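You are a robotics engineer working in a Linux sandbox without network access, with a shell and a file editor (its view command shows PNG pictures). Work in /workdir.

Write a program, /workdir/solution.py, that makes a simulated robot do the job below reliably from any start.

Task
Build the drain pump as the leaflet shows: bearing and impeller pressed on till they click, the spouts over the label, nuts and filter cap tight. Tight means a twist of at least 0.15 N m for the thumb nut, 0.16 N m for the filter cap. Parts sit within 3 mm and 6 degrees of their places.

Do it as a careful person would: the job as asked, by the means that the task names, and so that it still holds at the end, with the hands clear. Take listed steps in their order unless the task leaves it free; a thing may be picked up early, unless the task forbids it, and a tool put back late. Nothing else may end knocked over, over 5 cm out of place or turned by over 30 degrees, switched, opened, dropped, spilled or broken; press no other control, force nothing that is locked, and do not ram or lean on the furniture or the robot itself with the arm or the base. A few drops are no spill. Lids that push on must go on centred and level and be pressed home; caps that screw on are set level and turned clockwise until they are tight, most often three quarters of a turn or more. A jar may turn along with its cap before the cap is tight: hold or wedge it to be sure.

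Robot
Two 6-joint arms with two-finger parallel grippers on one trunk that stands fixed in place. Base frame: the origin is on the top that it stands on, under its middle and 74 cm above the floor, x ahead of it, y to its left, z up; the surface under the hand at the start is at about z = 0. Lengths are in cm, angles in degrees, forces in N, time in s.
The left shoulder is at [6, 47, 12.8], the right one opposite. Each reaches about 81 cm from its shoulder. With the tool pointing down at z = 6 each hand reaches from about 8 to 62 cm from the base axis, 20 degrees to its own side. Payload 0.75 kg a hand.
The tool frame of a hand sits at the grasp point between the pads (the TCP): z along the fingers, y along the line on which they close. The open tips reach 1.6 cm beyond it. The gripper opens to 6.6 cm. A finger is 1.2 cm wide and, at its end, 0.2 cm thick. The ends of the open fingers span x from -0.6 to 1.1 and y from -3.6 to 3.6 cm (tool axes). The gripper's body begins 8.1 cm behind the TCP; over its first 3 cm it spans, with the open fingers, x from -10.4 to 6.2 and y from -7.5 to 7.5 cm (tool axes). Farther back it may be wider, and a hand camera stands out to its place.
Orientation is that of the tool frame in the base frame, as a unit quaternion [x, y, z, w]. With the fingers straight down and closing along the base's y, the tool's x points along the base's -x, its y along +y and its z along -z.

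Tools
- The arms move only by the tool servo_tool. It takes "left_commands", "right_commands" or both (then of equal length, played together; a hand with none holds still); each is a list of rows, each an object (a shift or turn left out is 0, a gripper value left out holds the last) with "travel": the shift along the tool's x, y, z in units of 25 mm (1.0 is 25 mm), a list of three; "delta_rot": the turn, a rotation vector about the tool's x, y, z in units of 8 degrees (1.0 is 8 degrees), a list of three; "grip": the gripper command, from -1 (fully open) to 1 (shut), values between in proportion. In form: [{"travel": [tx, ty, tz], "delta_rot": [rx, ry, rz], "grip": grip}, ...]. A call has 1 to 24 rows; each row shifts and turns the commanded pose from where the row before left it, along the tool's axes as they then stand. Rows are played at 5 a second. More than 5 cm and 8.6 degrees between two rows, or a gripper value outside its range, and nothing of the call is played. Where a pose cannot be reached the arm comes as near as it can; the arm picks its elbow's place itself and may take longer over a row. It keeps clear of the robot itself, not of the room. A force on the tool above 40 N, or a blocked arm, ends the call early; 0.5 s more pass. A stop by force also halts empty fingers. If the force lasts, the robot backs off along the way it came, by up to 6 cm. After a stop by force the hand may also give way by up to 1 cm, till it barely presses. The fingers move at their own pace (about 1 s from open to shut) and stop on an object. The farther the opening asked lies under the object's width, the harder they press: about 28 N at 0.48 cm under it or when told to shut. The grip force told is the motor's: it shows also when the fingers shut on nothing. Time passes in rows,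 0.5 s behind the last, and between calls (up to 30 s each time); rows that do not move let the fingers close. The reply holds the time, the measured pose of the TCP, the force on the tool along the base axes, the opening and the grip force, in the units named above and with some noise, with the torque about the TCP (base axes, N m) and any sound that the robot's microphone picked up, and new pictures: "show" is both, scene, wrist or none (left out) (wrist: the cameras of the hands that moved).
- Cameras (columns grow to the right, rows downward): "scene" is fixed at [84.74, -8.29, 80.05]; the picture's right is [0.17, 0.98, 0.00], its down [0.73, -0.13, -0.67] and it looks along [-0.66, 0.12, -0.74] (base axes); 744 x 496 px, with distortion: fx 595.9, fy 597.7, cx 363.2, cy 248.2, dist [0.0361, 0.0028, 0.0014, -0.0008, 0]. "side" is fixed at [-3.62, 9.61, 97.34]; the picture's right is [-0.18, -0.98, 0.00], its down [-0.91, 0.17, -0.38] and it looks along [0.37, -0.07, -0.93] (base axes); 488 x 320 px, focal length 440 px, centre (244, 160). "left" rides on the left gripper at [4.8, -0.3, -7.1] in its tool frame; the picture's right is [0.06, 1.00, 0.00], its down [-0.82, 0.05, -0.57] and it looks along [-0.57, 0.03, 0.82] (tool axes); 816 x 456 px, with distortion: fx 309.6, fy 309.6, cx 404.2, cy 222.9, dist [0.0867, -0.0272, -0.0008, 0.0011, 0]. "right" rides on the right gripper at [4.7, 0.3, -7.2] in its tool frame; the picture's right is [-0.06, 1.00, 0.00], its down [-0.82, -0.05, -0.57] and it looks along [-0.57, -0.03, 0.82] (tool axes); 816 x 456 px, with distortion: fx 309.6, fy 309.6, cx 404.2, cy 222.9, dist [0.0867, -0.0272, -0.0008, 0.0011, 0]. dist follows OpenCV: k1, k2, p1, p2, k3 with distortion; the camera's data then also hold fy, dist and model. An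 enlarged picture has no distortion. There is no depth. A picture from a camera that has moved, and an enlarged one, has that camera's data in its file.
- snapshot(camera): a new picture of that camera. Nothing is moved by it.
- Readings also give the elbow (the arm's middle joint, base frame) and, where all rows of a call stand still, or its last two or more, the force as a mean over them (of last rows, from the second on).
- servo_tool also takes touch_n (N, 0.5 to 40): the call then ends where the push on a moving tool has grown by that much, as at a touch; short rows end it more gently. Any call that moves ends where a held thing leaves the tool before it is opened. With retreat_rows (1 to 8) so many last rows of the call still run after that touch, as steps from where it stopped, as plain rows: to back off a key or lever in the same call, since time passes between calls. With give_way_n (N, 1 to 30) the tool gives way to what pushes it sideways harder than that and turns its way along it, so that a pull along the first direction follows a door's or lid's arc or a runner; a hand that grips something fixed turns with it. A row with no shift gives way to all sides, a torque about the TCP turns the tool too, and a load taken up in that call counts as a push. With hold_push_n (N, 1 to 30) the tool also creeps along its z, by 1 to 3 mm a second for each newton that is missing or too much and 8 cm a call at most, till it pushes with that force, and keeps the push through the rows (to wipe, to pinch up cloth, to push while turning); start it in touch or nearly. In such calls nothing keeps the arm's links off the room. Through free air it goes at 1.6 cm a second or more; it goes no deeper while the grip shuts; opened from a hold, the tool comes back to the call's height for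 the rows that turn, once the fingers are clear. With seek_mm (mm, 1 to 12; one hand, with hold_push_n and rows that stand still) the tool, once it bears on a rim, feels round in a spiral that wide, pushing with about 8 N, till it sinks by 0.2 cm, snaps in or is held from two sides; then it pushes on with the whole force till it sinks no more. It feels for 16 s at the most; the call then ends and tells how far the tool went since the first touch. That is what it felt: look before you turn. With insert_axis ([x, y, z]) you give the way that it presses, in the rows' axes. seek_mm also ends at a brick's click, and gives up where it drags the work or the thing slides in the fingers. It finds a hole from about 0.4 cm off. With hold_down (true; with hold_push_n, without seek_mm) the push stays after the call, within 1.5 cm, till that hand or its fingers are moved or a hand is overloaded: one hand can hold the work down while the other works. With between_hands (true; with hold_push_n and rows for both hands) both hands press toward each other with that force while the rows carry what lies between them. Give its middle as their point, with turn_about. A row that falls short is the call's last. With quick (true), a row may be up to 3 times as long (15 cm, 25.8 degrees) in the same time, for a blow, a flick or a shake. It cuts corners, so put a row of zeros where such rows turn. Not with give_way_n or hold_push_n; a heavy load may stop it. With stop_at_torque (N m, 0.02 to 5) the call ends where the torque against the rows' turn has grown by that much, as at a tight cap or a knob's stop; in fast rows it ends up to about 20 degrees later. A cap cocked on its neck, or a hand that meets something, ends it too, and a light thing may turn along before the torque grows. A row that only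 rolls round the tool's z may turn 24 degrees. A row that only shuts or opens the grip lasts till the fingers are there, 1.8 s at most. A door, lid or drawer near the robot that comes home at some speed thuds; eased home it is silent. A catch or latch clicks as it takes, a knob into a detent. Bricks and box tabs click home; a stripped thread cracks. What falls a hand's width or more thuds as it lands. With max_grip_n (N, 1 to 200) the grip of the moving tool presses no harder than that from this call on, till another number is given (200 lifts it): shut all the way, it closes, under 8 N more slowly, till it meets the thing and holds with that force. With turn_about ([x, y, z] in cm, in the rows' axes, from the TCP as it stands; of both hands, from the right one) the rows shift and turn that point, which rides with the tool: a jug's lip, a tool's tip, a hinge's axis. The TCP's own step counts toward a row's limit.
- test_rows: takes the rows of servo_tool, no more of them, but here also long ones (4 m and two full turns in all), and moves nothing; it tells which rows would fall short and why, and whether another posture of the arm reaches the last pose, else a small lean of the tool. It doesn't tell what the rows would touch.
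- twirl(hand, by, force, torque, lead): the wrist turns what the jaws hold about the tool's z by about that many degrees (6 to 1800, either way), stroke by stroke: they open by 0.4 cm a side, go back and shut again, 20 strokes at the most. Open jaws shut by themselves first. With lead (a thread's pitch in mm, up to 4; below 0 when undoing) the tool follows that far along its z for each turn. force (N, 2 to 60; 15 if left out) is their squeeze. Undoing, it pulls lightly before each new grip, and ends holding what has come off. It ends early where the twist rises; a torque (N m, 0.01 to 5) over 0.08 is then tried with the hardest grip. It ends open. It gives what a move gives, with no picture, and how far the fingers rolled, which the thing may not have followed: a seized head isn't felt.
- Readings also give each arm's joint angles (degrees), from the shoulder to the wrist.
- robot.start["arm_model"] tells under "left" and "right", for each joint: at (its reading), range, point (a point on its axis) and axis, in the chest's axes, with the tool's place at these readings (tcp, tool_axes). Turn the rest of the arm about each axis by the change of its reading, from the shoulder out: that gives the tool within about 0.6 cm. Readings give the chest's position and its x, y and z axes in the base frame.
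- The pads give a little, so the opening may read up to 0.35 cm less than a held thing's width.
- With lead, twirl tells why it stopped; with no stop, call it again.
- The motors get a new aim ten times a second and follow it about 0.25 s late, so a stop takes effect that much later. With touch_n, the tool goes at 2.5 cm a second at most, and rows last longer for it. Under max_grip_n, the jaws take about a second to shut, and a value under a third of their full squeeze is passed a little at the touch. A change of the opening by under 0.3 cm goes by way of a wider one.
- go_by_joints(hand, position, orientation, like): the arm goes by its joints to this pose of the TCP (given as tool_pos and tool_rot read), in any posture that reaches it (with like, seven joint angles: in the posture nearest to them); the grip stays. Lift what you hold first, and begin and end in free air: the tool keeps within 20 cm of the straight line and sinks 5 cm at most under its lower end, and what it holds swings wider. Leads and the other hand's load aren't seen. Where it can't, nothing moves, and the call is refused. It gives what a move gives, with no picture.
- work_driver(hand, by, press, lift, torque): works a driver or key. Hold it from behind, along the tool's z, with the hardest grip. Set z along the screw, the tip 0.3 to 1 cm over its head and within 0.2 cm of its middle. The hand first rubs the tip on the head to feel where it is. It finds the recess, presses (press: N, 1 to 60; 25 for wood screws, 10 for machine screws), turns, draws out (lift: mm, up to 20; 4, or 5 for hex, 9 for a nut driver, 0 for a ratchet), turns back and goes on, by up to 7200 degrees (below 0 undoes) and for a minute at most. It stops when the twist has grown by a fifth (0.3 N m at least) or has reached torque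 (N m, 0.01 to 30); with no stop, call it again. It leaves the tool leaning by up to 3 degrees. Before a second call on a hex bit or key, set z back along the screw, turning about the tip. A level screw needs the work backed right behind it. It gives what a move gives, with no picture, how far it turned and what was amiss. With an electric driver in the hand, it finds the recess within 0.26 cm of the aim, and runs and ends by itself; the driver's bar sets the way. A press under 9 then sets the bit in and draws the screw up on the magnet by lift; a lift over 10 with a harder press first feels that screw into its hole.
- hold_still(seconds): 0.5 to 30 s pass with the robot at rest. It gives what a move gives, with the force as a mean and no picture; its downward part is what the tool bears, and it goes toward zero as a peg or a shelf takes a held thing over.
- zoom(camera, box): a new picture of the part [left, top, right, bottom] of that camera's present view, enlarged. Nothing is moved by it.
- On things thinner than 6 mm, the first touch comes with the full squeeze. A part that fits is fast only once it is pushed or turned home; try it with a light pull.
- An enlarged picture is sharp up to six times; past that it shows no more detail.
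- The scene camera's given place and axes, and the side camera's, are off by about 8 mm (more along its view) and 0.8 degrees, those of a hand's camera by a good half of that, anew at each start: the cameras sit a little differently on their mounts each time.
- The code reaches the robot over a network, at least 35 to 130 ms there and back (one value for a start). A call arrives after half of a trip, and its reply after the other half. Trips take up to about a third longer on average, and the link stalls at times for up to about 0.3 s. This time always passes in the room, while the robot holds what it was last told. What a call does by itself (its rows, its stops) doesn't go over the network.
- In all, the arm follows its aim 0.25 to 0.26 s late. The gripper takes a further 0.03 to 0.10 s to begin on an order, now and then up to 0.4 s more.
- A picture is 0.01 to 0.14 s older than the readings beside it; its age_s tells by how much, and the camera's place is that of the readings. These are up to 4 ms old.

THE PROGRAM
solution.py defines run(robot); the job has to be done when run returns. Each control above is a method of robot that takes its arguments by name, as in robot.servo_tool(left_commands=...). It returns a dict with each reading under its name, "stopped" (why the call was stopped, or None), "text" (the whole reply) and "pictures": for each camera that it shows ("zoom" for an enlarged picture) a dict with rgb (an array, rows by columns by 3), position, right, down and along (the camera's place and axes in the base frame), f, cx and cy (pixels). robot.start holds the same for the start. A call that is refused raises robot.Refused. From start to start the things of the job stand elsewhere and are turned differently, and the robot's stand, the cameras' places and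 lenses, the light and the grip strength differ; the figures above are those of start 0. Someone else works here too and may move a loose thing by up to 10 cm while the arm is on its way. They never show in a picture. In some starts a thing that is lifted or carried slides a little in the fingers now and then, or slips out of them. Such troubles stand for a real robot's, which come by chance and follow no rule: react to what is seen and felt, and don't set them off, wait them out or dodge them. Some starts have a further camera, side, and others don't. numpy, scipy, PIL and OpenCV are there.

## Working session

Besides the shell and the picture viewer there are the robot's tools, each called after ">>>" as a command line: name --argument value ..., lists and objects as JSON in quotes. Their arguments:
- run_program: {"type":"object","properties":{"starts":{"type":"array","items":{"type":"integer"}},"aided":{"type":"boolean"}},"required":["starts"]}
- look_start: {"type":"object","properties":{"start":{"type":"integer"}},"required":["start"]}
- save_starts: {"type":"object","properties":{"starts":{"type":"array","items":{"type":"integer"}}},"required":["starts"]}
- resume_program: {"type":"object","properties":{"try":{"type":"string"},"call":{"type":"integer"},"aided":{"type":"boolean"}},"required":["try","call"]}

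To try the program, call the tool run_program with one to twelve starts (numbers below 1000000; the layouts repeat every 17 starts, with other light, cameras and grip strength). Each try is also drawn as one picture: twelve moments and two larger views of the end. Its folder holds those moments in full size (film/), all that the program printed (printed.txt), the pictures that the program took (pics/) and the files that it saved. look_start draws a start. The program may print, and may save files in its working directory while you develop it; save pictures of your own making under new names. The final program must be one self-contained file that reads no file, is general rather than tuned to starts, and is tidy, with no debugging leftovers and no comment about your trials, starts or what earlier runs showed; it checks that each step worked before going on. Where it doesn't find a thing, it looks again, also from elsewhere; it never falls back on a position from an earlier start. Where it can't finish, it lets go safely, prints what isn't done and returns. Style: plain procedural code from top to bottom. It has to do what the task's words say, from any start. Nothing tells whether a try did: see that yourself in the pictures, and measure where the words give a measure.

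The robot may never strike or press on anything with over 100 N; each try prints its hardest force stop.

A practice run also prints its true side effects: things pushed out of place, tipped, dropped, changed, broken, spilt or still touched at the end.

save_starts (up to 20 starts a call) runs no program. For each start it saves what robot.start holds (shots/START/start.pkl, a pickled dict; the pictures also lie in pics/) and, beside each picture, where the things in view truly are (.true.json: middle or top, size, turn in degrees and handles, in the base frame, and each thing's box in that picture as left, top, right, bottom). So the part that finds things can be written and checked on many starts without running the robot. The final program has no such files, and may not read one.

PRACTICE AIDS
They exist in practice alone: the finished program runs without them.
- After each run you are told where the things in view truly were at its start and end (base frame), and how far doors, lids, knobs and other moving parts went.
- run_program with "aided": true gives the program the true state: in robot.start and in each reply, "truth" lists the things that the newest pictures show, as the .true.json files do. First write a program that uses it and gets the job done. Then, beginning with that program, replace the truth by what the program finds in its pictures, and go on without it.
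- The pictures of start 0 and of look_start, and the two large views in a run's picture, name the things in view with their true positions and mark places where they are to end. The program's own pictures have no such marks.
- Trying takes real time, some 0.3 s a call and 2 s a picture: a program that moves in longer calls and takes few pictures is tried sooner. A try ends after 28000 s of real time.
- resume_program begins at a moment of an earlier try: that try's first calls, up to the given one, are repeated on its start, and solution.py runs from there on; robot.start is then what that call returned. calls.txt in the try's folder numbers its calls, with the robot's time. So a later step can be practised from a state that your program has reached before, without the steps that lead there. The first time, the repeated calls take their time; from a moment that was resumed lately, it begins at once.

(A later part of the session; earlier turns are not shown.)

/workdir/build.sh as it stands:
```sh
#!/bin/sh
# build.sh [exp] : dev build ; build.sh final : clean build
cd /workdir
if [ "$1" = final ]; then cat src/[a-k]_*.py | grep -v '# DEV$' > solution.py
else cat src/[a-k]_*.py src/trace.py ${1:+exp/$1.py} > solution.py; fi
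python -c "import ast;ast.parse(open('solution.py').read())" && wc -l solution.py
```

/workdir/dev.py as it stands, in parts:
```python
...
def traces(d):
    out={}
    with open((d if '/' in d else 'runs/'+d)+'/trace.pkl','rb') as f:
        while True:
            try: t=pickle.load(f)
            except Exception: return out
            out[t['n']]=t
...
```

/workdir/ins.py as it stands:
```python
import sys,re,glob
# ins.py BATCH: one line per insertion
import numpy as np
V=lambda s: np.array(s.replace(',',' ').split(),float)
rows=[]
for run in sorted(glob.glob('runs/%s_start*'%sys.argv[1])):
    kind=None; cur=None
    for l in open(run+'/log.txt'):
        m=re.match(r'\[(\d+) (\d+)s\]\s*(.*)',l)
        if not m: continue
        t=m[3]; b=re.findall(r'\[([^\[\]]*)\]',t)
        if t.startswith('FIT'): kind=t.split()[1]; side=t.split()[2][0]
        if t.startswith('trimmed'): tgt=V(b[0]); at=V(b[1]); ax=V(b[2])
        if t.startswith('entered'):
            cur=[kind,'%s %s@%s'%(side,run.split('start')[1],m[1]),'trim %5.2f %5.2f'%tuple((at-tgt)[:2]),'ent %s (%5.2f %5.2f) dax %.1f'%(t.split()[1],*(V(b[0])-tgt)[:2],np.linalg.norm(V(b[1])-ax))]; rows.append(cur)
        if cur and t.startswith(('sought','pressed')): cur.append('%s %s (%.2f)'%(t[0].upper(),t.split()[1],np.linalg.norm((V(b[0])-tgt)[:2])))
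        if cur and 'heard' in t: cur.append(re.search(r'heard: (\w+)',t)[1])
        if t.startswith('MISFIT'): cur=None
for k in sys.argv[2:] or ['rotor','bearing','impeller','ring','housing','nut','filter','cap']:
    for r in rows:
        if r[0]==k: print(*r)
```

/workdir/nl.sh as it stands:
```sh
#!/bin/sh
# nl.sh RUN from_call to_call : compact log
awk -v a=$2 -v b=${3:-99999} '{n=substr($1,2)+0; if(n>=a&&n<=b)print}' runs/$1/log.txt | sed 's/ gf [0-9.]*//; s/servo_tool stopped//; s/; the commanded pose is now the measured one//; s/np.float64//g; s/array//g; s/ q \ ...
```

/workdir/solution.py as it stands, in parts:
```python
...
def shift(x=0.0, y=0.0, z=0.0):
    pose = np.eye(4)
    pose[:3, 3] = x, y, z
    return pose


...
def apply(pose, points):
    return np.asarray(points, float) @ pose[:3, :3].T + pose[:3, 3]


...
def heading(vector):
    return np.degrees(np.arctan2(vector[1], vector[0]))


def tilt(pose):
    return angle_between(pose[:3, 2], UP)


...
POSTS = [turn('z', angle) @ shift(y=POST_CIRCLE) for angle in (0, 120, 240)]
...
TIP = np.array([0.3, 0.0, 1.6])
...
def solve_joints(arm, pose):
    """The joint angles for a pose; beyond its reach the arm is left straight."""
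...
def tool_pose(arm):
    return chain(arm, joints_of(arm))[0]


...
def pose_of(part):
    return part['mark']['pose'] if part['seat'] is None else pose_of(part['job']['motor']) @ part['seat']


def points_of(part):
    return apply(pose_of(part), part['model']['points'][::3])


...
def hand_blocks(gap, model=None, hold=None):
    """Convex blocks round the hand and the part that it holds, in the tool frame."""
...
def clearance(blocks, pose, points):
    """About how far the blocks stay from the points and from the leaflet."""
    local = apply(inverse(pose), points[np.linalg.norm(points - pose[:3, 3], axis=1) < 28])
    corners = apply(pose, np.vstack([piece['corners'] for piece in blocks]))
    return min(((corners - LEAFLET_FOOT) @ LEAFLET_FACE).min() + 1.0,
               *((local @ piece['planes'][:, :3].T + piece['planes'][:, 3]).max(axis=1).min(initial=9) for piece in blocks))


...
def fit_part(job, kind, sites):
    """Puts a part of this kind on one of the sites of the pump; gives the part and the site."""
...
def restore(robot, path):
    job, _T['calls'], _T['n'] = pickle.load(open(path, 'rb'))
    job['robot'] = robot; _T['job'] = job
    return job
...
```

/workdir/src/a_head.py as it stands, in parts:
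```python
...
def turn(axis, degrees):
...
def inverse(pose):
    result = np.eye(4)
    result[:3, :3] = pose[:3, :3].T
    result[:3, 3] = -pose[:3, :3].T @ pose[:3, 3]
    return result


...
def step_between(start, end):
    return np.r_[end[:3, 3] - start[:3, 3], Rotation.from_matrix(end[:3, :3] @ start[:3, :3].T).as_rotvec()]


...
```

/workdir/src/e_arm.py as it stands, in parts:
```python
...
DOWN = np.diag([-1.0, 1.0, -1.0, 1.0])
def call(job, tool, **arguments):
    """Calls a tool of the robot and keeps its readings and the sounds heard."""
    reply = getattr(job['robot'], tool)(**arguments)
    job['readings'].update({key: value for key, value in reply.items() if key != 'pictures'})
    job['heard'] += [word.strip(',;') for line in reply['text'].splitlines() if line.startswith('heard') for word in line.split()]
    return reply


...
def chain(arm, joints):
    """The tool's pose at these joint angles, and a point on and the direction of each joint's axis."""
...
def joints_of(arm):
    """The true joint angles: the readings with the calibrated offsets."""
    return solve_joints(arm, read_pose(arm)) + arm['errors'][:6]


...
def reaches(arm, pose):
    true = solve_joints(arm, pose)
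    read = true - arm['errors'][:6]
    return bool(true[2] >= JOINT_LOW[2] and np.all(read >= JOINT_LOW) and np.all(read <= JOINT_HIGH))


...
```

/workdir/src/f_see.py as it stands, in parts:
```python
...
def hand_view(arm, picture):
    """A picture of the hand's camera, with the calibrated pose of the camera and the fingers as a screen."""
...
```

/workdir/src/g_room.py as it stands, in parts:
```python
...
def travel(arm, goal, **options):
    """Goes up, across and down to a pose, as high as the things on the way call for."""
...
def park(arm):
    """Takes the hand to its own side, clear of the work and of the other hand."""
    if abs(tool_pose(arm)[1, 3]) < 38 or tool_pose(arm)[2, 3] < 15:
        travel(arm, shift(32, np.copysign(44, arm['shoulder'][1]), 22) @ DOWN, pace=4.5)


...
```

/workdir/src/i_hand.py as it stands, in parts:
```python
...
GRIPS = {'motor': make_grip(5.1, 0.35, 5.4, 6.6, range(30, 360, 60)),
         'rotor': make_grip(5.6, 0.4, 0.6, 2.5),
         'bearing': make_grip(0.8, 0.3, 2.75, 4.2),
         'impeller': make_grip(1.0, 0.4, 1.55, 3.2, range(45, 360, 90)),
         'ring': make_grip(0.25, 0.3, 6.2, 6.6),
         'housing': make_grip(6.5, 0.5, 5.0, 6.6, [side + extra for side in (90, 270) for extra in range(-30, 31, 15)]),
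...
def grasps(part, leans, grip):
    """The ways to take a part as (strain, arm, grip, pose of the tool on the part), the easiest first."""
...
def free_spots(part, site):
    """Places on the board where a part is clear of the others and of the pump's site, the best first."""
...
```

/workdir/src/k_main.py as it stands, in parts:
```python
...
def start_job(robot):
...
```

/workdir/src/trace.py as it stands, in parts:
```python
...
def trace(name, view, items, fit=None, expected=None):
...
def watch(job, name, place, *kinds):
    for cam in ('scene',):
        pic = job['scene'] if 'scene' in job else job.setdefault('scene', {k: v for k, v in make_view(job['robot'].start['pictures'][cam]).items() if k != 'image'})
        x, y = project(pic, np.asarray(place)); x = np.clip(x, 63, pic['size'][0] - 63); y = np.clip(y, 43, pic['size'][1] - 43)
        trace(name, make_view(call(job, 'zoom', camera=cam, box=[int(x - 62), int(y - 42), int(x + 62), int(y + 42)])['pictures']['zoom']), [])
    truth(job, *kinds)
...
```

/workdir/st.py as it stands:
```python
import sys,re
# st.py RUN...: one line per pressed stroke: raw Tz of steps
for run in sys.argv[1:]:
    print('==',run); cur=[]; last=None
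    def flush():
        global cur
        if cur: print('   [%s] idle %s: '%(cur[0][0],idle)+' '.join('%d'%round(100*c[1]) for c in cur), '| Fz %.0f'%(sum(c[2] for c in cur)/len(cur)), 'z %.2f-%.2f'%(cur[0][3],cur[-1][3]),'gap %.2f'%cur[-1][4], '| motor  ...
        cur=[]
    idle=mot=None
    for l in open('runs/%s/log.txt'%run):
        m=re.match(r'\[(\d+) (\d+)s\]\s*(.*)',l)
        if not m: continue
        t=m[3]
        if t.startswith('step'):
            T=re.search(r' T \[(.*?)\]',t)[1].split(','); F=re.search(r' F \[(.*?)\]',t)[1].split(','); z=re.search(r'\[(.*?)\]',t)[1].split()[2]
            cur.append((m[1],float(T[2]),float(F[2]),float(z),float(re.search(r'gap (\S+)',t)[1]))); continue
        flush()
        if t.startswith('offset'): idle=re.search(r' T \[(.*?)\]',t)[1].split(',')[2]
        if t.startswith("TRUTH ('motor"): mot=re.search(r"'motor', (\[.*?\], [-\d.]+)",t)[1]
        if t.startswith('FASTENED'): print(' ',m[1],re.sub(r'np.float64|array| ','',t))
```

View /workdir/pics/m.png

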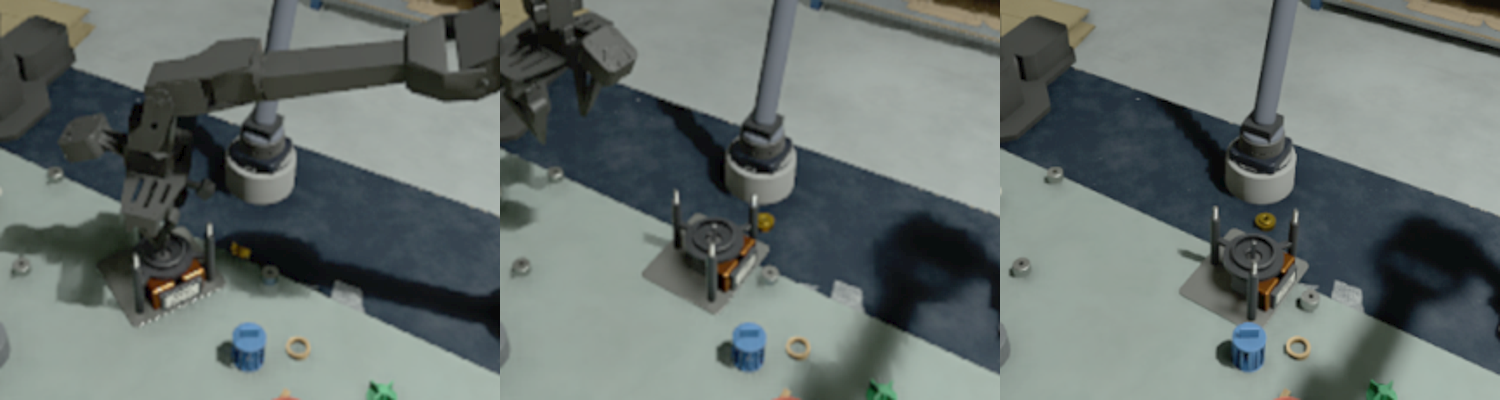

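```bash
cd /workdir && cat mock.py | head -150; cat dev.py | head -30
```

```text
"""kinematic mock: checks planning logic on all layouts. usage: mock.py start..."""
import sys, pickle, json, os, time, glob, traceback
os.environ['OPENBLAS_NUM_THREADS']='1'
import numpy as np
def one(n):
    S={}
    exec(compile(open('/workdir/solution.py').read(),'solution.py','exec'),S)
    g=type('G',(),{k:staticmethod(v) if callable(v) else v for k,v in S.items() if not k.startswith('__')})
    os.makedirs('/tmp/mock/%d'%n,exist_ok=True); os.chdir('/tmp/mock/%d'%n)
    if os.path.exists('log.txt'): os.remove('log.txt')
    start=pickle.load(open('/workdir/shots/%d/start.pkl'%n,'rb'))
    seen={}
    for f in glob.glob('/workdir/shots/%d/pics/*.true.json'%n):
        for t in json.load(open(f))['things']:
            if t['name'] in S['_NAMES']: seen[t['name'],tuple(t['centre'])]=t
    W=[]
    for t in seen.values():
        k=S['_NAMES'][t['name']]; p=g.truth_pose(t)
        if t['tilt']>2:
            p=g.shift(*t['centre'])@g.turn('y',-t['tilt'])@g.turn('z',t['yaw'])@g.shift(*-g.middle_of(S['MODELS'][k]))@g.shift(y={'motor':-1.1}.get(k,0))
        W.append({'kind':k,'pose':p,'turned':0})
    if len(W)!=11: print('only',[w['kind'] for w in W])
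    ring=[w for w in W if w['kind']=='ring'][0]
    W.append({'kind':'collar','pose':g.shift(ring['pose'][0,3]-9.3,ring['pose'][1,3]-4.6,0.9)})
    hits={}
    class R:
        class Refused(Exception): pass
        def __init__(s):
            s.start=start; s.t=0; s.A={}
            for a in('left','right'):
                p=g.shift(*start[a+'_tool_pos']); p[:3,:3]=S['Rotation'].from_quat(start[a+'_tool_rot']).as_matrix()
                s.A[a]={'p':p,'gap':6.6,'held':None,'T':0.1,'mount':g.inverse(p)@g.camera_pose(start['pictures'][a])}
        def reply(s,stopped=None,text=''):
            r={'time_s':s.t,'stopped':stopped,'text':text or 'time_s','pictures':{'zoom':None}}
            for a,A in s.A.items():
                r.update({a+'_tool_pos':A['p'][:3,3].tolist(),a+'_tool_rot':S['Rotation'].from_matrix(A['p'][:3,:3]).as_quat().tolist(),a+'_finger_gap':A['gap'],a+'_force':[0,0,0],a+'_wrist_torque':[0,0,A['T']],a+'_gripper_force':0})
            return r
        def zoom(s,camera,box):
            s.t+=.15; r=s.reply(); p=dict(start['pictures'][camera]); h,w=p['rgb'].shape[:2]; json.dumps(box)
            assert 0<=box[0]<box[2]<=w and 0<=box[1]<box[3]<=h,box
            z=w/(box[2]-box[0]); p.update(f=p['f']*z,cx=(p['cx']-box[0])*z,cy=(p['cy']-box[1])*z,dist=None)
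            if camera in s.A:
                c=s.A[camera]['p']@s.A[camera]['mount']; p.update(position=c[:3,3],right=c[:3,0],down=c[:3,1],along=c[:3,2])
            r['pictures']={'zoom':p}; return r
        def servo_tool(s,**k):
            a='left' if 'left_commands' in k else 'right'; A=s.A[a]; rows=k[a+'_commands']; text=''
            json.dumps(k)
            assert 1<=len(rows)<=24
            s.t+=.6
            for r in rows:
                s.t+=.2
                tr=np.array(r.get('travel',[0,0,0]))*2.5; ro=np.array(r.get('delta_rot',[0,0,0]))*8.
                assert np.linalg.norm(tr)<=5 and (np.linalg.norm(ro)<=8.6 or (not tr.any() and not ro[:2].any() and abs(ro[2])<=24)),r
                if 'grip' in r:
                    want=(1-r['grip'])*3.3; tip=g.apply(A['p'],S['TIP'])
                    if len(rows)==1: s.t+=.6
                    if want>A['gap'] or not A['held']:
                        if A['held']:
                            w=A['held']; A['held']=None; w['on']=w['pose'][2,3]>8
                            low=g.apply(w['pose'],S['MODELS'][w['kind']]['points'])[:,2].min()
                            if low<1.3 and g.tilt(w['pose'])<45 and (w['kind']!='rotor' or g.distance(w['pose'],W[[x['kind'] for x in W].index('motor')]['pose'])>1): w['pose']=g.swung(g.shift(z=.9-w['pose'][2,3])@w['pose'],w['pose'][:3,2],S['UP'])
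                        old=A['gap']; A['gap']=want
                        for w in W:
                            for G in (S['GRIPS'].get(w['kind']),S['SIDE_GRIPS'].get(w['kind'])):
                                if G and want<G['width']<old and not w.get('buried') and np.linalg.norm(g.apply(w['pose'],(0,0,G['height']))-tip)<(1.9 if w['kind']=='cap' else 1.0) and G['width']-.1>A['gap']:
                                    A['gap']=G['width']-.1; A['held']=w; A['hold']=g.inverse(A['p'])@w['pose']
                d=g.shift(*tr); d[:3,:3]=S['Rotation'].from_rotvec(np.radians(ro)).as_matrix()
                before=A['p']; A['p']=A['p']@d; w=A['held']; A['T']=.1*np.sign(ro[2]) if ro[2] else A['T']
                if w and w['kind'] in('nut','cap') and not tr.any() and ro[2]>0:
                    w['turned']+=ro[2]; full={'nut':2300,'cap':1080}[w['kind']]
                    w['pose'][2,3]=.9+S['THREADS'][w['kind']]['tight']+.7*max(0,1-w['turned']/full)
                    if w['turned']>full:
                        A['T']=.4
                        if 'stop_at_torque' in k: return s.reply('torque')
                elif w and tr.any() and not w.get('on'):
                    z=w['pose'][2,3]; w['pose']=A['p']@A['hold']
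                    if w['kind'] in S['CLICKING'] and z>S['HEIGHTS'][w['kind']][1]+.9>w['pose'][2,3]: text='heard: snap'
                for pose in (A['p'],g.nudged(before,g.step_between(before,A['p'])/2)):
                  for o in W:
                    if o is not w and not o.get('buried') and g.distance(o['pose'],pose)<22:
                        loc=g.apply(g.inverse(pose)@o['pose'],S['MODELS'][o['kind']]['points'][::2])
                        c=min((loc@b['planes'][:,:3].T+b['planes'][:,3]).max(axis=1).min() for b in s.blocks(A['gap']))
                        if c<-0.1: hits.setdefault((o['kind'],w and w['kind']),[]).append((S['_T']['calls'],round(float(c),1)))
            return s.reply(None,text)
        cache={}
        def blocks(s,gap):
            gap=round(gap,1)
            if gap not in s.cache: s.cache[gap]=g.hand_blocks(gap)
            return s.cache[gap]
    robot=R()
    def nearest(kind,pose): return min((w for w in W if w['kind']==kind),key=lambda w:np.linalg.norm(w['pose'][:3,3]-pose[:3,3]))
    def matches(model,guesses,covariance,view,slack,screens=(),keep=4,least=0):
        np.linalg.inv(covariance)
        kinds=[k for k,v in S['MODELS'].items() if v is model] or (['motor'] if model is S['HOUSED_MOTOR'] else [])
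        info=np.linalg.inv(g.spread(.02,.02,.2,.2))
        if not kinds: return [{'pose':guesses[0],'information':info,'score':.8,'count':200}]
        out=[]; mid=g.middle_of(model)
        for w in W:
            if w['kind']==kinds[0] and any(np.linalg.norm(g.apply(w['pose'],mid)-g.apply(q,mid))<slack*1.25+.5 and g.angle_between(q[:3,2],w['pose'][:3,2])<16 for q in guesses):
                if slack==.7 and w['pose'][2,3]<guesses[0][2,3]: w['pose'][2,3]=guesses[0][2,3]
                if slack==.7 and w['kind']=='housing':
                    for o in W: o['buried']=o['kind'] in('rotor','bearing','impeller','ring')
                c=len(g.visible_edges(model,w['pose'],view,[*view['screens'],*screens])[0])
                g.log(' look',kinds[0],c)
                out.append({'pose':g.nearest_twin(kinds[0],w['pose'].copy(),guesses[0]),'information':info,'score':.7,'count':c})
        return out
    S.update(matches=matches,has_colour=lambda *a:True,make_view=lambda p:g.make_lens(p)|{'screens':[]},trace=lambda *a:None,checkpoint=lambda job,name,*e:g.log('CHECKPOINT',name),STICKING=np.zeros(6))
    t0=time.process_time()
    try: S['run'](robot)
    except Exception: print(''.join(traceback.format_exc().splitlines(True)[-9:]))
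    L=open('log.txt').read()
    print(n,'calls',S['_T']['calls'],'t %.0f cpu %.0f'%(robot.t,time.process_time()-t0),'visits',L.count('VISIT'),'reloc',[l.split()[3] for l in L.splitlines() if 'RELOCATE' in l],'hits',{k:(len(v),v[0][0],min(x[1] for x in v)) for k,v in hits.items()},flush=True)
for n in sys.argv[1:]: one(int(n))
import pickle,sys,time,glob,os,json
from PIL import Image, ImageDraw
for _f in ['src/a_head.py','src/b_geom.py','src/c_models.py','src/d_fit.py','pmodels.py']: exec(open(_f).read())
np.set_printoptions(precision=2,suppress=True,linewidth=200)
NAMES={'pump motor':'motor','magnet rotor':'rotor','brass bearing':'bearing','impeller':'impeller','seal ring':'ring','pump housing':'housing','thumb nut':'nut','fluff filter':'filter','filter cap':'cap'}
def truth_pose(t):
    n=NAMES[t['name']]; off={'motor':-1.1,'housing':0.1}.get(n,0)
    return shift(t['centre'][0],t['centre'][1],t['foot_top_z'][0] if t['tilt']<2 else t['centre'][2]-t['size'][2]/2)@turn('z',t['yaw'])@shift(y=off)
def overlay(view,items,text='',gamma=0.65,screens=()):
    im=np.ascontiguousarray((255*(np.clip(view['image'],0,255)/255)**gamma).astype('uint8'))
    for k,(m,p) in enumerate(items):
        pts,tg=visible_edges(m,p,view,[*view['screens'],*screens,*[it for j,it in enumerate(items) if j!=k and it[0] is not m]])
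        for x,y in project(view,apply(p,pts)): cv2.circle(im,(int(round(x*8)),int(round(y*8))),7,[(255,0,255),(0,255,255),(255,255,0),(255,80,0)][k%4],-1,cv2.LINE_AA,3)
    im=Image.fromarray(im)
    ImageDraw.Draw(im).text((3,3),text,fill=(255,255,0),font_size=16)
    return im
def sheet(ims,out,cols=2,sc=1):
    ims=[i.resize((int(i.width*sc),int(i.height*sc)),Image.LANCZOS) for i in ims]
    w=max(i.width for i in ims);h=max(i.height for i in ims)
    M=Image.new('RGB',(w*cols,h*((len(ims)+cols-1)//cols)))
    for k,i in enumerate(ims): M.paste(i,(w*(k%cols),h*(k//cols)))
    M.save(out)
def traces(d):
    out={}
    with open((d if '/' in d else 'runs/'+d)+'/trace.pkl','rb') as f:
        while True:
            try: t=pickle.load(f)
            except Exception: return out
            out[t['n']]=t
def view_of(t):
```

```bash
cd /workdir && cat > rp.py <<'EOF'
# helper: load a checkpoint with a robot that only records rows
import os,sys
os.makedirs('/tmp/rp',exist_ok=True)
exec(open('/workdir/solution.py').read()); os.chdir('/tmp/rp')
class Stop(Exception): pass
class Rb:
    Refused=Stop
    def servo_tool(s,**k): s.k=k; raise Stop
    def zoom(s,**k): s.k=k; raise Stop
def load(run,call):
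    import glob
    return restore(Rb(),glob.glob('/workdir/runs/%s/ck_*_%d.pkl'%(run,call))[0])
EOF
cat > /tmp/t.py <<'EOF'
exec(open('/workdir/rp.py').read())
job=load('020_start5',131)
try: fit_part(job,'bearing',[shift()])
except Stop: pass
arm=job['arms'][0]; p=tool_pose(arm)
print(pose_of(job['motor'])[:3,3],[(pose_of(job['motor'])@q)[:2,3] for q in POSTS])
for r in job['robot'].k['left_commands']:
    d=shift(*np.array(r.get('travel',[0,0,0]))*2.5); d[:3,:3]=Rotation.from_rotvec(np.radians(8*np.array(r.get('delta_rot',[0,0,0])))).as_matrix(); p=p@d
    print(apply(p,TIP),'%.0f tilt %.0f'%(heading(p[:3,0]),180-tilt(p)),'%.1f'%clearance(hand_blocks(4.2),p,points_of(job['motor'])),solve_joints(arm,p))
EOF
python /tmp/t.py
```

```text
[23.23 -1.84  0.9 ] [array([20.42, -6.68]), array([28.83, -1.86]), array([20.44,  3.02])]
[22.11 -1.06  8.52] 111 tilt 4 2.1 [71.85 30.   71.06 -0.98 75.27  3.33]
[21.34 -0.56  8.23] 117 tilt 4 1.9 [72.76 28.74 73.72 -1.68 74.05 10.22]
[20.57 -0.06  7.95] 123 tilt 4 1.3 [73.69 27.55 76.27 -2.39 72.87 17.14]
[19.8   0.44  7.67] 128 tilt 4 0.2 [74.65 26.41 78.73 -3.1  71.73 24.08]
[19.04  0.93  7.38] 134 tilt 5 -0.4 [75.63 25.32 81.1  -3.8  70.63 31.04]
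[18.27  1.42  7.1 ] 140 tilt 5 -0.5 [76.64 24.27 83.38 -4.51 69.56 38.02]
[17.51  1.91  6.81] 145 tilt 6 0.3 [77.67 23.27 85.6  -5.21 68.52 45.02]
[16.75  2.39  6.53] 151 tilt 6 1.3 [78.73 22.32 87.74 -5.91 67.51 52.03]
[15.99  2.88  6.25] 157 tilt 7 2.4 [79.81 21.4  89.82 -6.61 66.53 59.07]
[15.24  3.36  5.96] 162 tilt 7 2.5 [80.91 20.52 91.84 -7.3  65.58 66.12]
[14.48  3.84  5.68] 168 tilt 8 3.2 [82.05 19.68 93.79 -7.99 64.64 73.18]
[13.73  4.32  5.4 ] 173 tilt 8 3.9 [83.2  18.88 95.69 -8.67 63.74 80.26]
[13.21  4.65  5.2 ] 177 tilt 8 3.9 [84.03 18.34 96.98 -9.14 63.12 85.22]
[12.98  4.8   5.11] 179 tilt 8 4.1 [84.39 18.11 97.53 -9.34 62.85 87.35]
[12.98  4.8   5.11] 179 tilt 8 4.1 [84.39 18.11 97.53 -9.34 62.85 87.35]
```

```bash
cd /workdir && cat runs/01[789]_*/log.txt runs/020_*/log.txt | grep " ! " | grep -v snapshot | sed 's/^\[[^]]*\] *//; s/[-0-9.]\+/N/g; s/left\|right/X/g' | sort | uniq -c | sort -rn | cut -c1-260; echo; grep -h "held " runs/020_*/log.txt | sed 's/  */ /g; s/\[ /[/g' | awk '{split($0,a," d \\["); split(a[2],b," "); m=0; for(i=1;i<=3;i++){v=b[i]+0; if(v<0)v=-v; if(v>m)m=v}; r=0; for(i=4;i<=5;i++){v=b[i]+0; if(v<0)v=-v; if(v>r)r=v}; if(m>0.25||r>3)print}' | cut -c1-170
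```

```text
     24 ! servo_tool None ['heard: snap']
     20 ! servo_tool stopped in row N (X hand): it sank and bears again, or is held from two sides; the commanded pose is now the measured one ['the X tool went since the first touch: [N, N, N]']
     11 ! servo_tool stopped in row N (X hand): the held thing X the tool; the commanded pose is now the measured one []
      8 ! servo_tool stopped in row N (X hand): the torque grew by the amount asked; the commanded pose is now the measured one []
      8 ! servo_tool None ["X hand out of reach, approached as far as the arm can: row N (row N: the arm would meet the robot's body; short by N cm and N degrees)"]
      6 ! servo_tool None ['the X tool went since the first touch: [N, N, N]']
      4 ! servo_tool stopped in row N (X hand): it sank and bears again, or is held from two sides; the commanded pose is now the measured one ['the X tool went since the first touch: [N, N, N]', 'heard: snap']
      2 ! servo_tool stopped in row N (X hand): the force on the tool passed its limit at N N (the readings are from after the stop); the commanded pose is now the measured one []
      2 ! servo_tool None ['heard: pop']

[504 772s] #165 held filter s=0.74 n=215 [24.06 1.62 13.78] tilt 2.1 d [0.04 0.01 -0.52 0.86 0.21 0.44]
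[185 238s] #082 held housing s=0.36 n=365 [21.64 0.74 8.55] tilt 5.4 d [-0.44 0.27 -0.34 2.91 6.44 -2.37]
[185 238s] #083 held housing s=0.33 n=388 [22.18 0.74 8.72] tilt 5.1 d [0.1 0.27 -0.17 6.02 0.72 -1.2 ]
[119 146s] #063 held rotor s=0.72 n=181 [23.57 -1.36 7.59] tilt 3.9 d [-0.12 0.39 0.44 3.31 1.02 -0. ]
[270 328s] #130 held impeller s=0.47 n=320 [15.52 18.9 3.62] tilt 14.5 d [-0.11 -0.01 0.05 1.25 8.8 -0.32]
[733 1009s] #243 held filter s=0.62 n=397 [24.22 0.31 14.72] tilt 0.5 d [0.36 -0.48 0.05 -0.1 -0.04 -0.26]
[750 1028s] #249 held filter s=0.62 n=297 [23.63 0.99 11.73] tilt 1.8 d [0.08 -0.18 -0.36 -1.51 -0.38 0.95]
[353 451s] #122 held nut s=0.76 n=279 [19.9 -22.87 4.01] tilt 0.5 d [-0.09 -0.15 0.41 -0.61 0.27 0. ]
[113 124s] #070 held motor s=0.54 n=464 [20.39 1.84 3.51] tilt 4.9 d [-0.63 0.67 -0.1 7.75 7.34 -0.42]
[266 309s] #133 held rotor s=0.43 n=154 [22.78 1.07 7.82] tilt 6.1 d [0.23 1.13 -0.35 9.02 -0.6 0.98]
```

```bash
cd /workdir && grep -c LOSE runs/020_*/log.txt | tr '\n' ' '; echo; for s in 0 2 3 6 7 8 12 13 14 16; do echo "== $s"; grep "LOSE\|RELOC" runs/020_start$s/log.txt | head -12 | sed 's/  */ /g' | cut -c1-80 | tr '\n' ';'; echo; done; grep -B6 -A6 "thud" runs/020_*/log.txt | sed 's/  */ /g' | cut -c1-220 | head -60
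```

```text
runs/020_start0/log.txt:0 runs/020_start12/log.txt:0 runs/020_start13/log.txt:1 runs/020_start14/log.txt:2 runs/020_start16/log.txt:2 runs/020_start2/log.txt:2 runs/020_start3/log.txt:1 runs/020_start5/log.txt:3 runs/020_start6/log.txt:2 runs/020_start7/log.txt:0 runs/020_start8/log.txt:1 runs/020_start9/log.txt:12 
== 0
[54 55s] RELOCATE cap right 0.50 lean 0.00 tool tilt 0.01;[69 77s] RELOCATE motor left 0.50 lean 0.00 tool tilt 0.06;
== 2
[60 54s] RELOCATE motor left 0.51 lean 0.00 tool tilt 0.27;[118 150s] LOSE impeller [35.29 8.93 5.64];[326 451s] LOSE nut [ 24.04 -13.19 11.76];
== 3
[56 49s] RELOCATE filter right 0.54 lean 0.00 tool tilt 0.01;[70 69s] RELOCATE motor right 0.51 lean 0.00 tool tilt 0.05;[718 959s] LOSE motor [23.28 0.3 0.9 ];
== 6
[57 45s] LOSE impeller [16.62 18.79 0.85];[74 56s] LOSE nut [26.14 -3.79 0.72];[143 164s] RELOCATE housing right 0.50 lean 0.00 tool tilt 0.03;[156 183s] RELOCATE motor left 0.50 lean 0.00 tool tilt 0.06;[170 205s] RELOCATE motor left 0.50 lean 0.00 tool tilt 0.06;[184 222s] RELOCATE motor left 0.50 lean 0.00 tool tilt 0.04;[262 317s] RELOCATE impeller left 1.51 lean 10.00 tool tilt 13.54;[704 967s] RELOCATE filter left 7.52 lean 70.00 tool tilt 20.41;[742 1019s] RELOCATE filter left 1.30 lean 0.00 tool tilt 1.46;
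== 7
[56 51s] RELOCATE motor left 0.50 lean 0.00 tool tilt 0.05;
== 8
[76 64s] LOSE nut [16.6 -2.91 1.46];[81 68s] RELOCATE motor right 0.53 lean 0.00 tool tilt 0.06;[346 440s] RELOCATE nut right 0.58 lean 0.00 tool tilt 5.50;
== 12
[56 52s] RELOCATE nut right 0.61 lean 0.00 tool tilt 0.01;[69 75s] RELOCATE motor right 0.50 lean 0.00 tool tilt 0.02;[101 122s] RELOCATE bearing left 0.81 lean 10.00 tool tilt 10.01;
== 13
[76 70s] RELOCATE nut left 0.60 lean 0.00 tool tilt 0.03;[90 102s] RELOCATE motor left 0.50 lean 0.00 tool tilt 0.02;[179 236s] LOSE bearing [21.43 7.21 18.94];
== 14
[54 46s] RELOCATE cap right 0.50 lean 0.00 tool tilt 0.00;[68 69s] RELOCATE motor left 0.50 lean 0.00 tool tilt 0.05;[104 122s] LOSE bearing [44.55 5.73 0.88];[173 205s] RELOCATE housing right 1.42 lean 10.00 tool tilt 9.42;[516 746s] RELOCATE filter left 2.10 lean 10.00 tool tilt 15.98;[612 884s] LOSE motor [24.06 1.57 0.9 ];
== 16
[60 53s] RELOCATE motor right 0.90 lean 10.00 tool tilt 1.29;[68 69s] LOSE motor [22.56 0.71 11.97];[85 73s] RELOCATE rotor left 0.72 lean 10.00 tool tilt 10.01;[510 757s] LOSE filter [28.76 2.49 21.29];[525 762s] RELOCATE filter left 9.65 lean 50.00 tool tilt 43.83;
```

```bash
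cd /workdir && grep -H "held thing" runs/01[789]_*/log.txt runs/020_*/log.txt | cut -c1-100; for x in "2 116 134" "2 324 334" "16 64 88" "16 506 530"; do set -- $x; echo == $1; W=130 ./nl.sh 020_start$1 $2 $3 | sed 's/ d \[.*//'; done
```

```text
runs/018_start0/log.txt:[240 379s]    ! servo_tool stopped in row 23 (right hand): the held thing le
runs/018_start0/log.txt:[289 431s]    ! servo_tool stopped in row 3 (right hand): the held thing lef
runs/018_start1/log.txt:[231 327s]    ! servo_tool stopped in row 24 (right hand): the held thing le
runs/019_start7/log.txt:[352 526s]    ! servo_tool stopped in row 24 (right hand): the held thing le
runs/019_start7/log.txt:[402 596s]    ! servo_tool stopped in row 3 (right hand): the held thing lef
runs/019_start7/log.txt:[419 618s]    ! servo_tool stopped in row 24 (right hand): the held thing le
runs/019_start7/log.txt:[446 648s]    ! servo_tool stopped in row 24 (right hand): the held thing le
runs/019_start7/log.txt:[457 659s]    ! servo_tool stopped in row 3 (right hand): the held thing lef
runs/020_start16/log.txt:[68 69s]    ! servo_tool stopped in row 21 (right hand): the held thing lef
runs/020_start16/log.txt:[510 757s]    ! servo_tool stopped in row 11 (left hand): the held thing le
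runs/020_start2/log.txt:[326 451s]    ! servo_tool stopped in row 11 (right hand): the held thing le
== 2
[116 148s] down [35.04 9. 1.48] left [35.07 8.91 1.41] axis [-0.15 -0.12] gap 3.19 F [-0.3, 0.0, 3.0] T [0.04, 0.1, -0.05] q6 30.9
[117 149s] shut left [35.02 8.99 1.3 ] axis [ 0.15 -0.41] gap 1.57 F [-1.7, 2.1, 4.9] T [-0.02, -0.11, -0.05] q6 30.9
[118 150s] LOSE impeller [35.29 8.93 5.64]
[128 150s] #062 found impeller s=0.69 n=421 [35.37 8.03 0.78] tilt 0.3
[129 154s] VISIT left [35.37 8.03 1.49] [31.8 14.17 17.66]
[130 154s] #063 ring s=0.86 n=234 [32.61 16.18 1.6 ] tilt 0.6
[131 154s] #064 rough impeller s=0.83 n=421 [35.31 8.84 0.8 ] tilt 0.5
[132 154s] #065 impeller s=0.84 n=421 [35.3 8.85 0.82] tilt 0.6
[133 154s] #066 nut s=0.84 n=284 [40.51 -3.14 0.9 ] tilt 0.6
[133 154s] FIT impeller left
== 2
[324 446s] shut right [ 34.98 -35.18 1.83] axis [-0.62 -0.04] gap 2.02 F [1.9, 0.2, -0.4] T [0.08, -0.07, 0.08] q6 7.5
[326 451s] ! in row 11 (right hand): the held thing left the tool []
[326 451s] LOSE nut [ 24.04 -13.19 11.76]
[326 451s] FIT nut left
[329 457s] #111 nut s=0.82 n=301 [18.36 13.8 0.95] tilt 0.6
[331 460s] down [18.37 13.8 1.58] left [18.39 13.81 1.61] axis [1.39 0.33] gap 3.81 F [-0.1, -1.7, 2.4] T [0.11, -0.02, 0.03] q6 2
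[332 462s] shut left [18.4 13.81 1.58] axis [1.39 0.33] gap 2.07 F [0.1, -0.6, 5.5] T [0.12, 0.09, 0.05] q6 23.8
== 16
[64 61s] down [16.3 2.16 5.61] right [16.33 2.16 5.58] axis [-1.14 -0.09] gap 6.58 F [-1.2, 1.7, 3.6] T [-0.09, -0.01, -0.07] q6 7
[65 62s] shut right [16.3 2.13 5.57] axis [-1.03 0.02] gap 5.38 F [-1.5, -4.2, 3.1] T [0.11, 0.06, -0.1] q6 78.1
[67 64s] #049 held motor s=0.66 n=723 [17.14 1.52 2.45] tilt 10.5
[68 69s] ! in row 21 (right hand): the held thing left the tool []
[68 69s] LOSE motor [22.56 0.71 11.97]
[78 69s] #050 found motor s=0.69 n=1095 [21.41 1.92 1.84] tilt 1.1
[79 73s] VISIT right [21.51 1.83 5.08] [22.55 -4.95 18.42]
[80 73s] #051 rough motor s=0.75 n=1038 [22.89 1.65 0.94] tilt 0.4
[81 73s] #052 motor s=0.77 n=1039 [22.88 1.66 0.91] tilt 0.4
[82 73s] #053 filter s=0.68 n=480 [35.92 2.61 1.04] tilt 0.4
[83 73s] #054 bearing s=0.93 n=315 [29.07 -6.43 1.02] tilt 0.3
[84 73s] #055 collar s=0.91 n=232 [25.93 14.14 1.08] tilt 0.6
[85 73s] #056 rotor s=0.86 n=227 [42.91 1.62 0.98] tilt 0.1
[85 73s] CHECKPOINT rotor real 221 cpu 20
[85 73s] RELOCATE rotor left 0.72 lean 10.00 tool tilt 10.01
[88 83s] #057 rotor s=0.88 n=223 [43.14 1.7 1.11] tilt 0.4
== 16
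[507 752s] down [36.1 2.6 4.99] left [36.09 2.53 5.76] axis [-0.34 0.34] gap 2.46 F [0.4, -0.6, 2.5] T [0.1, 0.16, 0.03] q6 28.3
[508 753s] shut left [36.11 2.59 5.66] axis [-0.38 0.11] gap 0.40 F [0.5, -0.7, 3.4] T [-0.01, 0.11, 0.05] q6 28.4
[510 757s] ! in row 11 (left hand): the held thing left the tool []
[510 757s] LOSE filter [28.76 2.49 21.29]
[521 762s] VISIT left [33. 5. 2.] [29.6 10.99 17.28]
[523 762s] #163 cell 33 5
[523 762s] #164 cell 43 -5
[523 762s] #165 found filter s=0.71 n=582 [47.18 -4.89 3.02] tilt 90.9
[524 762s] #166 rough filter s=0.72 n=582 [47.2 -4.85 3.02] tilt 90.1
[525 762s] #167 filter s=0.72 n=582 [47.19 -4.85 3.03] tilt 90.2
[525 762s] RELOCATE filter left 9.65 lean 50.00 tool tilt 43.83
[527 770s] #168 filter s=0.73 n=508 [47.4 -4.89 3.01] tilt 90.0
[529 772s] down [48. -2.88 2.34] left [47.91 -2.87 2.3 ] axis [-5.95 38.95] gap 5.60 F [-7.7, 8.4, 1.5] T [-0.02, 0.02, -0.14] q6 
[530 774s] shut left [48.04 -3.04 2.46] axis [-5.95 39.1 ] gap 3.66 F [-0.9, 1.6, 2.4] T [0.11, 0.07, -0.04] q6 -94.8
```

```bash
cd /workdir && grep " nut s=" runs/020_start8/log.txt | grep -v "fitted\|rough" | head -20 | sed 's/  */ /g; s/ d \[.*//'; tail -5 runs/020_start8/log.txt | cut -c1-150; cat > /tmp/t.py <<'EOF'
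exec(open('/workdir/rp.py').read())
import glob
n=max(int(f.split('_')[-1][:-4]) for f in glob.glob('/workdir/runs/020_start8/ck_*'))
job=load('020_start8',n)
for p in job['parts']: print(p['kind'],pose_of(p)[:3,3],tilt(pose_of(p)),pose_of(p)[:3,2], p['seat'] is None, points_of(p)[:,2].min())
part=[p for p in job['parts'] if p['kind']=='nut' and p['seat'] is None][0]
print(len(grasps(part,range(-150,151,10),GRIPS['nut'])), len(free_spots(part,pose_of(job['motor']))))
EOF
python /tmp/t.py
```

```text
[10 0s] #010 found nut s=0.78 n=294 [ 43.1 -35.2 0.86] tilt 2.1
[10 0s] #011 found nut s=0.73 n=295 [ 19.21 -24.1 0.97] tilt 0.8
[39 32s] #023 nut s=0.75 n=251 [ 20.45 -23.35 0.84] tilt 10.3
[44 38s] #027 nut s=0.80 n=293 [ 44.2 -35.93 0.9 ] tilt 0.5
[46 38s] #029 nut s=0.76 n=301 [ 20.93 -23.68 0.89] tilt 0.7
[52 43s] #034 nut s=0.82 n=301 [ 44.02 -35. 1.05] tilt 0.5
[67 59s] #046 found nut s=0.55 n=293 [16.6 -2.91 1.46] tilt 90.7
[69 59s] #048 nut s=0.45 n=115 [16.68 -3.09 0.95] tilt 96.0
[74 64s] #052 nut s=0.50 n=254 [15.67 -2.9 0.53] tilt 101.5
[76 64s] #054 nut s=0.51 n=253 [15.68 -3.4 0.63] tilt 101.4
[79 68s] #057 found nut s=0.53 n=289 [32.15 -7.97 1.14] tilt 89.7
[81 68s] #059 nut s=0.92 n=86 [31.73 -7.94 0.91] tilt 89.9
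[197 242s] #089 nut s=0.74 n=301 [ 44.04 -33.72 0.8 ] tilt 0.3
[203 251s] #090 held nut s=0.67 n=266 [20.44 -6.67 11.57] tilt 1.6
[348 445s] #121 nut s=0.80 n=296 [ 19.83 -22.79 0.99] tilt 0.4
[353 451s] #122 held nut s=0.76 n=279 [ 19.9 -22.87 4.01] tilt 0.5
[355 452s] #123 held nut s=0.77 n=277 [ 22.59 -22.55 3.28] tilt 0.3
[359 458s] #124 nut s=0.76 n=301 [ 22.65 -22.23 0.95] tilt 0.5
[361 459s] #125 nut s=0.76 n=301 [ 22.65 -22.25 0.94] tilt 0.2
[367 470s] #126 held nut s=0.62 n=273 [20.68 4.48 11.92] tilt 0.9
[492 656s] FASTENED nut True (array([-0.02, -0.05,  0.09]), np.float64(0.2))
[493 656s]    ! snapshot None ['taken']
[493 656s]    TRUTH ('motor', [21.2, -1.7, 5.6], 142.0) ('b nut', [19.7, 4.4, 9.7], -51.0)
[493 656s] CHECKPOINT nut real 1446 cpu 57
[494 666s] FINISH ['nut', 'filter', 'cap'] real 1458 cpu 61
motor [21.48 -0.44  0.9 ] 0.026846316679072325 [0. 0. 1.] True 0.9271989481716615
cap [ 40.17 -13.24   0.9 ] 0.0030209575283172553 [-0. -0.  1.] True 0.9459139392007411
filter [33.85 27.45  0.91] 0.00516147054607051 [-0.  0.  1.] True 0.9054789006430548
collar [22.34  7.5   0.92] 0.030839270516230623 [-0. -0.  1.] True 0.9208371593069985
nut [18.12 -4.92  8.92] 0.026846316679072325 [0. 0. 1.] False 8.922352192931172
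nut [19.28  4.71  8.92] 0.026846316679072325 [0. 0. 1.] False 8.917901342566589
nut [31.76 -7.97  0.93] 89.92680611527638 [0.15 0.99 0.  ] True -0.17357823743215728
21 148
```

```bash
cd /workdir && cat > /tmp/t.py <<'EOF'
exec(open('/workdir/dev.py').read())
for s in (0,12,13,6,14,16,2,3,7,8,9):
    T=traces('020_start%d'%s)
    t=[t for t in T.values() if t['name']=='fitted rotor'][-1]
    eye=t['view']['pose'][:3,3]; top=apply(t['fit']['pose'],(0,0,6.2)); ex=apply(t['expected'],(0,0,6.2))
    on=eye+(top-eye)*(ex[2]-eye[2])/(top[2]-eye[2])
    h=[t for t in T.values() if t['name']=='held bearing'][-1]
    hold=inverse(h['view']['tool'])@h['fit']['pose']; ex0=inverse(h['view']['tool'])@h['expected']
    print(s,'top off',(top-ex),'at height',(on-ex)[:2],'score %.2f'%t['fit']['score'],'| hold',hold[:3,3],'felt',ex0[:3,3],'tool x',h['view']['tool'][:2,0])
EOF
python /tmp/t.py
```

```text
0 top off [0.02 0.04 0.01] at height [0.02 0.04] score 0.82 | hold [0.16 0.   1.96] felt [ 0.22 -0.01  1.99] tool x [-0.71  0.71]
12 top off [ 0.09 -0.05 -0.19] at height [ 0.03 -0.  ] score 0.79 | hold [0.21 0.   2.12] felt [0.21 0.   2.11] tool x [0. 1.]
13 top off [-0.03  0.04 -0.17] at height [-0.05 -0.02] score 0.70 | hold [ 0.23 -0.    1.99] felt [0.16 0.   1.95] tool x [-0.01  1.  ]
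6 top off [-0.02  0.02 -0.  ] at height [-0.02  0.03] score 0.78 | hold [0.27 0.   1.9 ] felt [ 0.26 -0.    1.97] tool x [-0.71  0.71]
14 top off [ 0.05 -0.06 -0.17] at height [0.04 0.01] score 0.68 | hold [ 0.53 -0.    2.03] felt [ 0.32 -0.    2.1 ] tool x [-0.7  -0.71]
16 top off [-0.03 -0.07 -0.01] at height [-0.03 -0.06] score 0.92 | hold [0.48 0.01 2.04] felt [ 0.49 -0.    2.15] tool x [-0.39 -0.92]
2 top off [ 0.1  -0.05 -0.09] at height [ 0.08 -0.02] score 0.71 | hold [ 0.23 -0.01  2.  ] felt [0.22 0.   2.01] tool x [0.25 0.97]
3 top off [-0.05 -0.08  0.06] at height [-0.04 -0.06] score 0.63 | hold [ 0.39 -0.02  1.91] felt [ 0.32 -0.    1.97] tool x [0.27 0.96]
7 top off [-0.02  0.06 -0.06] at height [-0.03  0.04] score 0.65 | hold [0.01 0.01 2.02] felt [0.07 0.01 2.03] tool x [0.27 0.96]
8 top off [ 0.01  0.01 -0.08] at height [-0.01  0.04] score 0.84 | hold [ 0.26 -0.    1.91] felt [ 0.28 -0.    2.  ] tool x [-0.86  0.51]
9 top off [ 0.05  0.04 -0.02] at height [0.04 0.02] score 0.72 | hold [ 0.35 -0.01  2.08] felt [ 0.31 -0.    2.13] tool x [-0.53  0.84]
```

```bash
cd /workdir
cat > exp/trunk.py <<'EOF'
def run(robot):
    job = start_job(robot)
    arm = job['arms'][0]
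    park(job['arms'][1])
    for y in (0, 6):
      for z in (2.5, 14):
        for spin, lean in ((0, 0), (90, 0), (180, 0), (270, 0)):
            start = shift(24, y, 16) @ turn('z', spin) @ DOWN
            if not reaches(arm, start): start = shift(24, y, 16) @ turn('z', spin-25) @ DOWN
            if not reaches(arm, start): continue
            poses = [tool_pose(arm)] + [chain(arm, solve_joints(arm, start) * s + (1 - s) * joints_of(arm))[0] for s in (.33, .66, 1)] + [shift(x - 24, 0, z - 16) @ start for x in range(21, 0, -1)]
            rows = []
            for a, b in zip(poses, poses[1:]):
                step = step_between(np.eye(4), inverse(a) @ b)
                rows.append({'travel': (step[:3] / 2.5).tolist(), 'delta_rot': (np.degrees(step[3:]) / 8).tolist()})
            r = robot.test_rows(left_commands=rows)
            print(y, z, spin, start[:2, 0], 'row4=x21', r['text'][:330].replace('\n', ' | '))
    for box_ in ([330, 90, 450, 170],):
        watch(job, 'pole', (0, 0, 6))
    travel(arm, shift(20, 10, 17) @ turn('z', 205) @ DOWN)
    trace('pole', hand_view(arm, call(job, 'snapshot', camera='left')['pictures']['left']), [])
EOF
./build.sh trunk
```

```text
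1758 solution.py
```

>>> run_program --starts '[13]' --aided true

```text
start 13: the program ran to its end; ended at 11 s after 20 calls; force stops 0; side effects: none; picture: runs/021_start13/film.png
truly, at the start (base frame, cm): pump motor middle [36.8, 1.4, 5.6], turned 150.0 degrees; magnet rotor middle [31.9, -10.1, 4.0], turned 60.0 degrees; seal ring middle [34.1, 15.0, 2.0], turned -92.0 degrees; pump housing middle [41.0, -25.2, 4.7], turned 1.0 degrees; fluff filter middle [11.6, 4.6, 1.9], turned -96.0 degrees; brass bearing middle [17.2, 22.7, 1.5], turned 26.0 degrees; impeller middle [15.8, 10.9, 1.7], turned 75.0 degrees; thumb nut middle [25.0, -1.2, 1.7], turned 147.0 degrees; thumb nut middle [22.6, -9.4, 1.7], turned -170.0 degrees; thumb nut middle [16.4, -18.8, 1.7], turned 8.0 degrees; filter cap middle [25.4, -35.7, 2.9], turned -28.0 degrees; drain pump kit board middle [42.0, -3.7, 0.9], turned -92.0 degrees; leaflet middle [59.1, -4.3, 14.2], turned -92.0 degrees
truly, at the end (base frame, cm): pump motor middle [36.8, 1.4, 5.6], turned 150.0 degrees; magnet rotor middle [31.9, -10.1, 4.0], turned 60.0 degrees; seal ring middle [34.1, 15.0, 2.0], turned -92.0 degrees; pump housing middle [41.0, -25.2, 4.7], turned 1.0 degrees; fluff filter middle [11.6, 4.6, 1.9], turned -96.0 degrees; brass bearing middle [17.2, 22.7, 1.5], turned 26.0 degrees; impeller middle [15.8, 10.9, 1.7], turned 75.0 degrees; thumb nut middle [25.0, -1.2, 1.7], turned 147.0 degrees; thumb nut middle [22.6, -9.4, 1.7], turned -170.0 degrees; thumb nut middle [16.4, -18.8, 1.7], turned 8.0 degrees; filter cap middle [25.4, -35.7, 2.9], turned -28.0 degrees; drain pump kit board middle [42.0, -3.7, 0.9], turned -92.0 degrees; leaflet middle [59.1, -4.3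, 14.2], turned -92.0 degrees
out the base axes)
0 14 90 [-0. -1.] row4=x21 left hand would fall short: row 17, 18, 19, 20, 21, 22, 23, 24 (row 17: joint 6 at its end (1 is at the shoulder); short by 1.3 cm and 1.0 degrees; no clear posture reaches the last pose from here)
0 14 180 [ 1. -0.] row4=x21 left hand would fall short: row 18, 19, 20, 21, 22, 23, 24 (row 18: the arm would meet the robot's body; short by 1.0 cm and 0.0 degrees; no clear posture reaches the last pose from here; it does with the tool turned by [-30.0, 0.0, 0.0] degrees about the base axes)
0 14 270 [0. 1.] row4=x21 left hand would fall short: row 21, 22, 23, 24 (row 21: the arm would meet the robot's body; short by 1.3 cm and 0.0 degrees; no clear posture reaches the last pose from here)
6 2.5 0 [-1.  0.] row4=x21 left hand would fall short: row 19, 20, 21, 22, 23, 24 (row 19: the arm would meet the robot's body; short by 0.7 cm and 0.0 degrees; no clear posture reaches the last pose from here)
6 2.5 90 [-0. -1.] row4=x21 left hand would fall short: row 17, 18, 19, 20, 21, 22, 23, 24 (row 17: joint 6 at its end (1 is at the shoulder); short by 1.0 cm and 0.0 degrees; no clear posture reaches the last pose from here)
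6 2.5 180 [ 1. -0.] row4=x21 left hand would fall short: row 19, 20, 21, 22, 23, 24 (row 19: the arm would meet the robot's body; short by 0.5 cm and 0.0 degrees; no clear posture reaches the last pose from here)
6 2.5 270 [0. 1.] row4=x21 left hand would fall short: row 18, 19, 20, 21, 22, 23, 24 (row 18: the arm would meet the robot's body; short by 0.9 cm and 0.0 degrees; no clear posture reaches the last pose from here; it does with the tool turned by [-21.0, 21.0, -1.0] degrees about the base axes)
6 14 0 [-1.  0.] row4=x21 left hand would fall short: row 24 (row 24: the arm would meet the robot's body; short by 0.5 cm and 0.0 degrees; no clear posture reaches the last pose from here; it does with the tool turned by [-15.0, 0.0, 0.0] degrees about the base axes)
6 14 90 [-0. -1.] row4=x21 left hand would fall short: row 17, 18, 19, 20, 21, 22, 23, 24 (row 17: joint 6 at its end (1 is at the shoulder); short by 1.2 cm and 0.0 degrees; another posture of the arm reaches the last pose)
6 14 180 [ 1. -0.] row4=x21 left hand would fall short: row 24 (row 24: the arm would meet the robot's body; short by 0.4 cm and 0.0 degrees; no clear posture reaches the last pose from here; it does with the tool turned by [-15.0, 0.0, 0.0] degrees about the base axes)
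6 14 270 [0. 1.] row4=x21 every row is in reach
```

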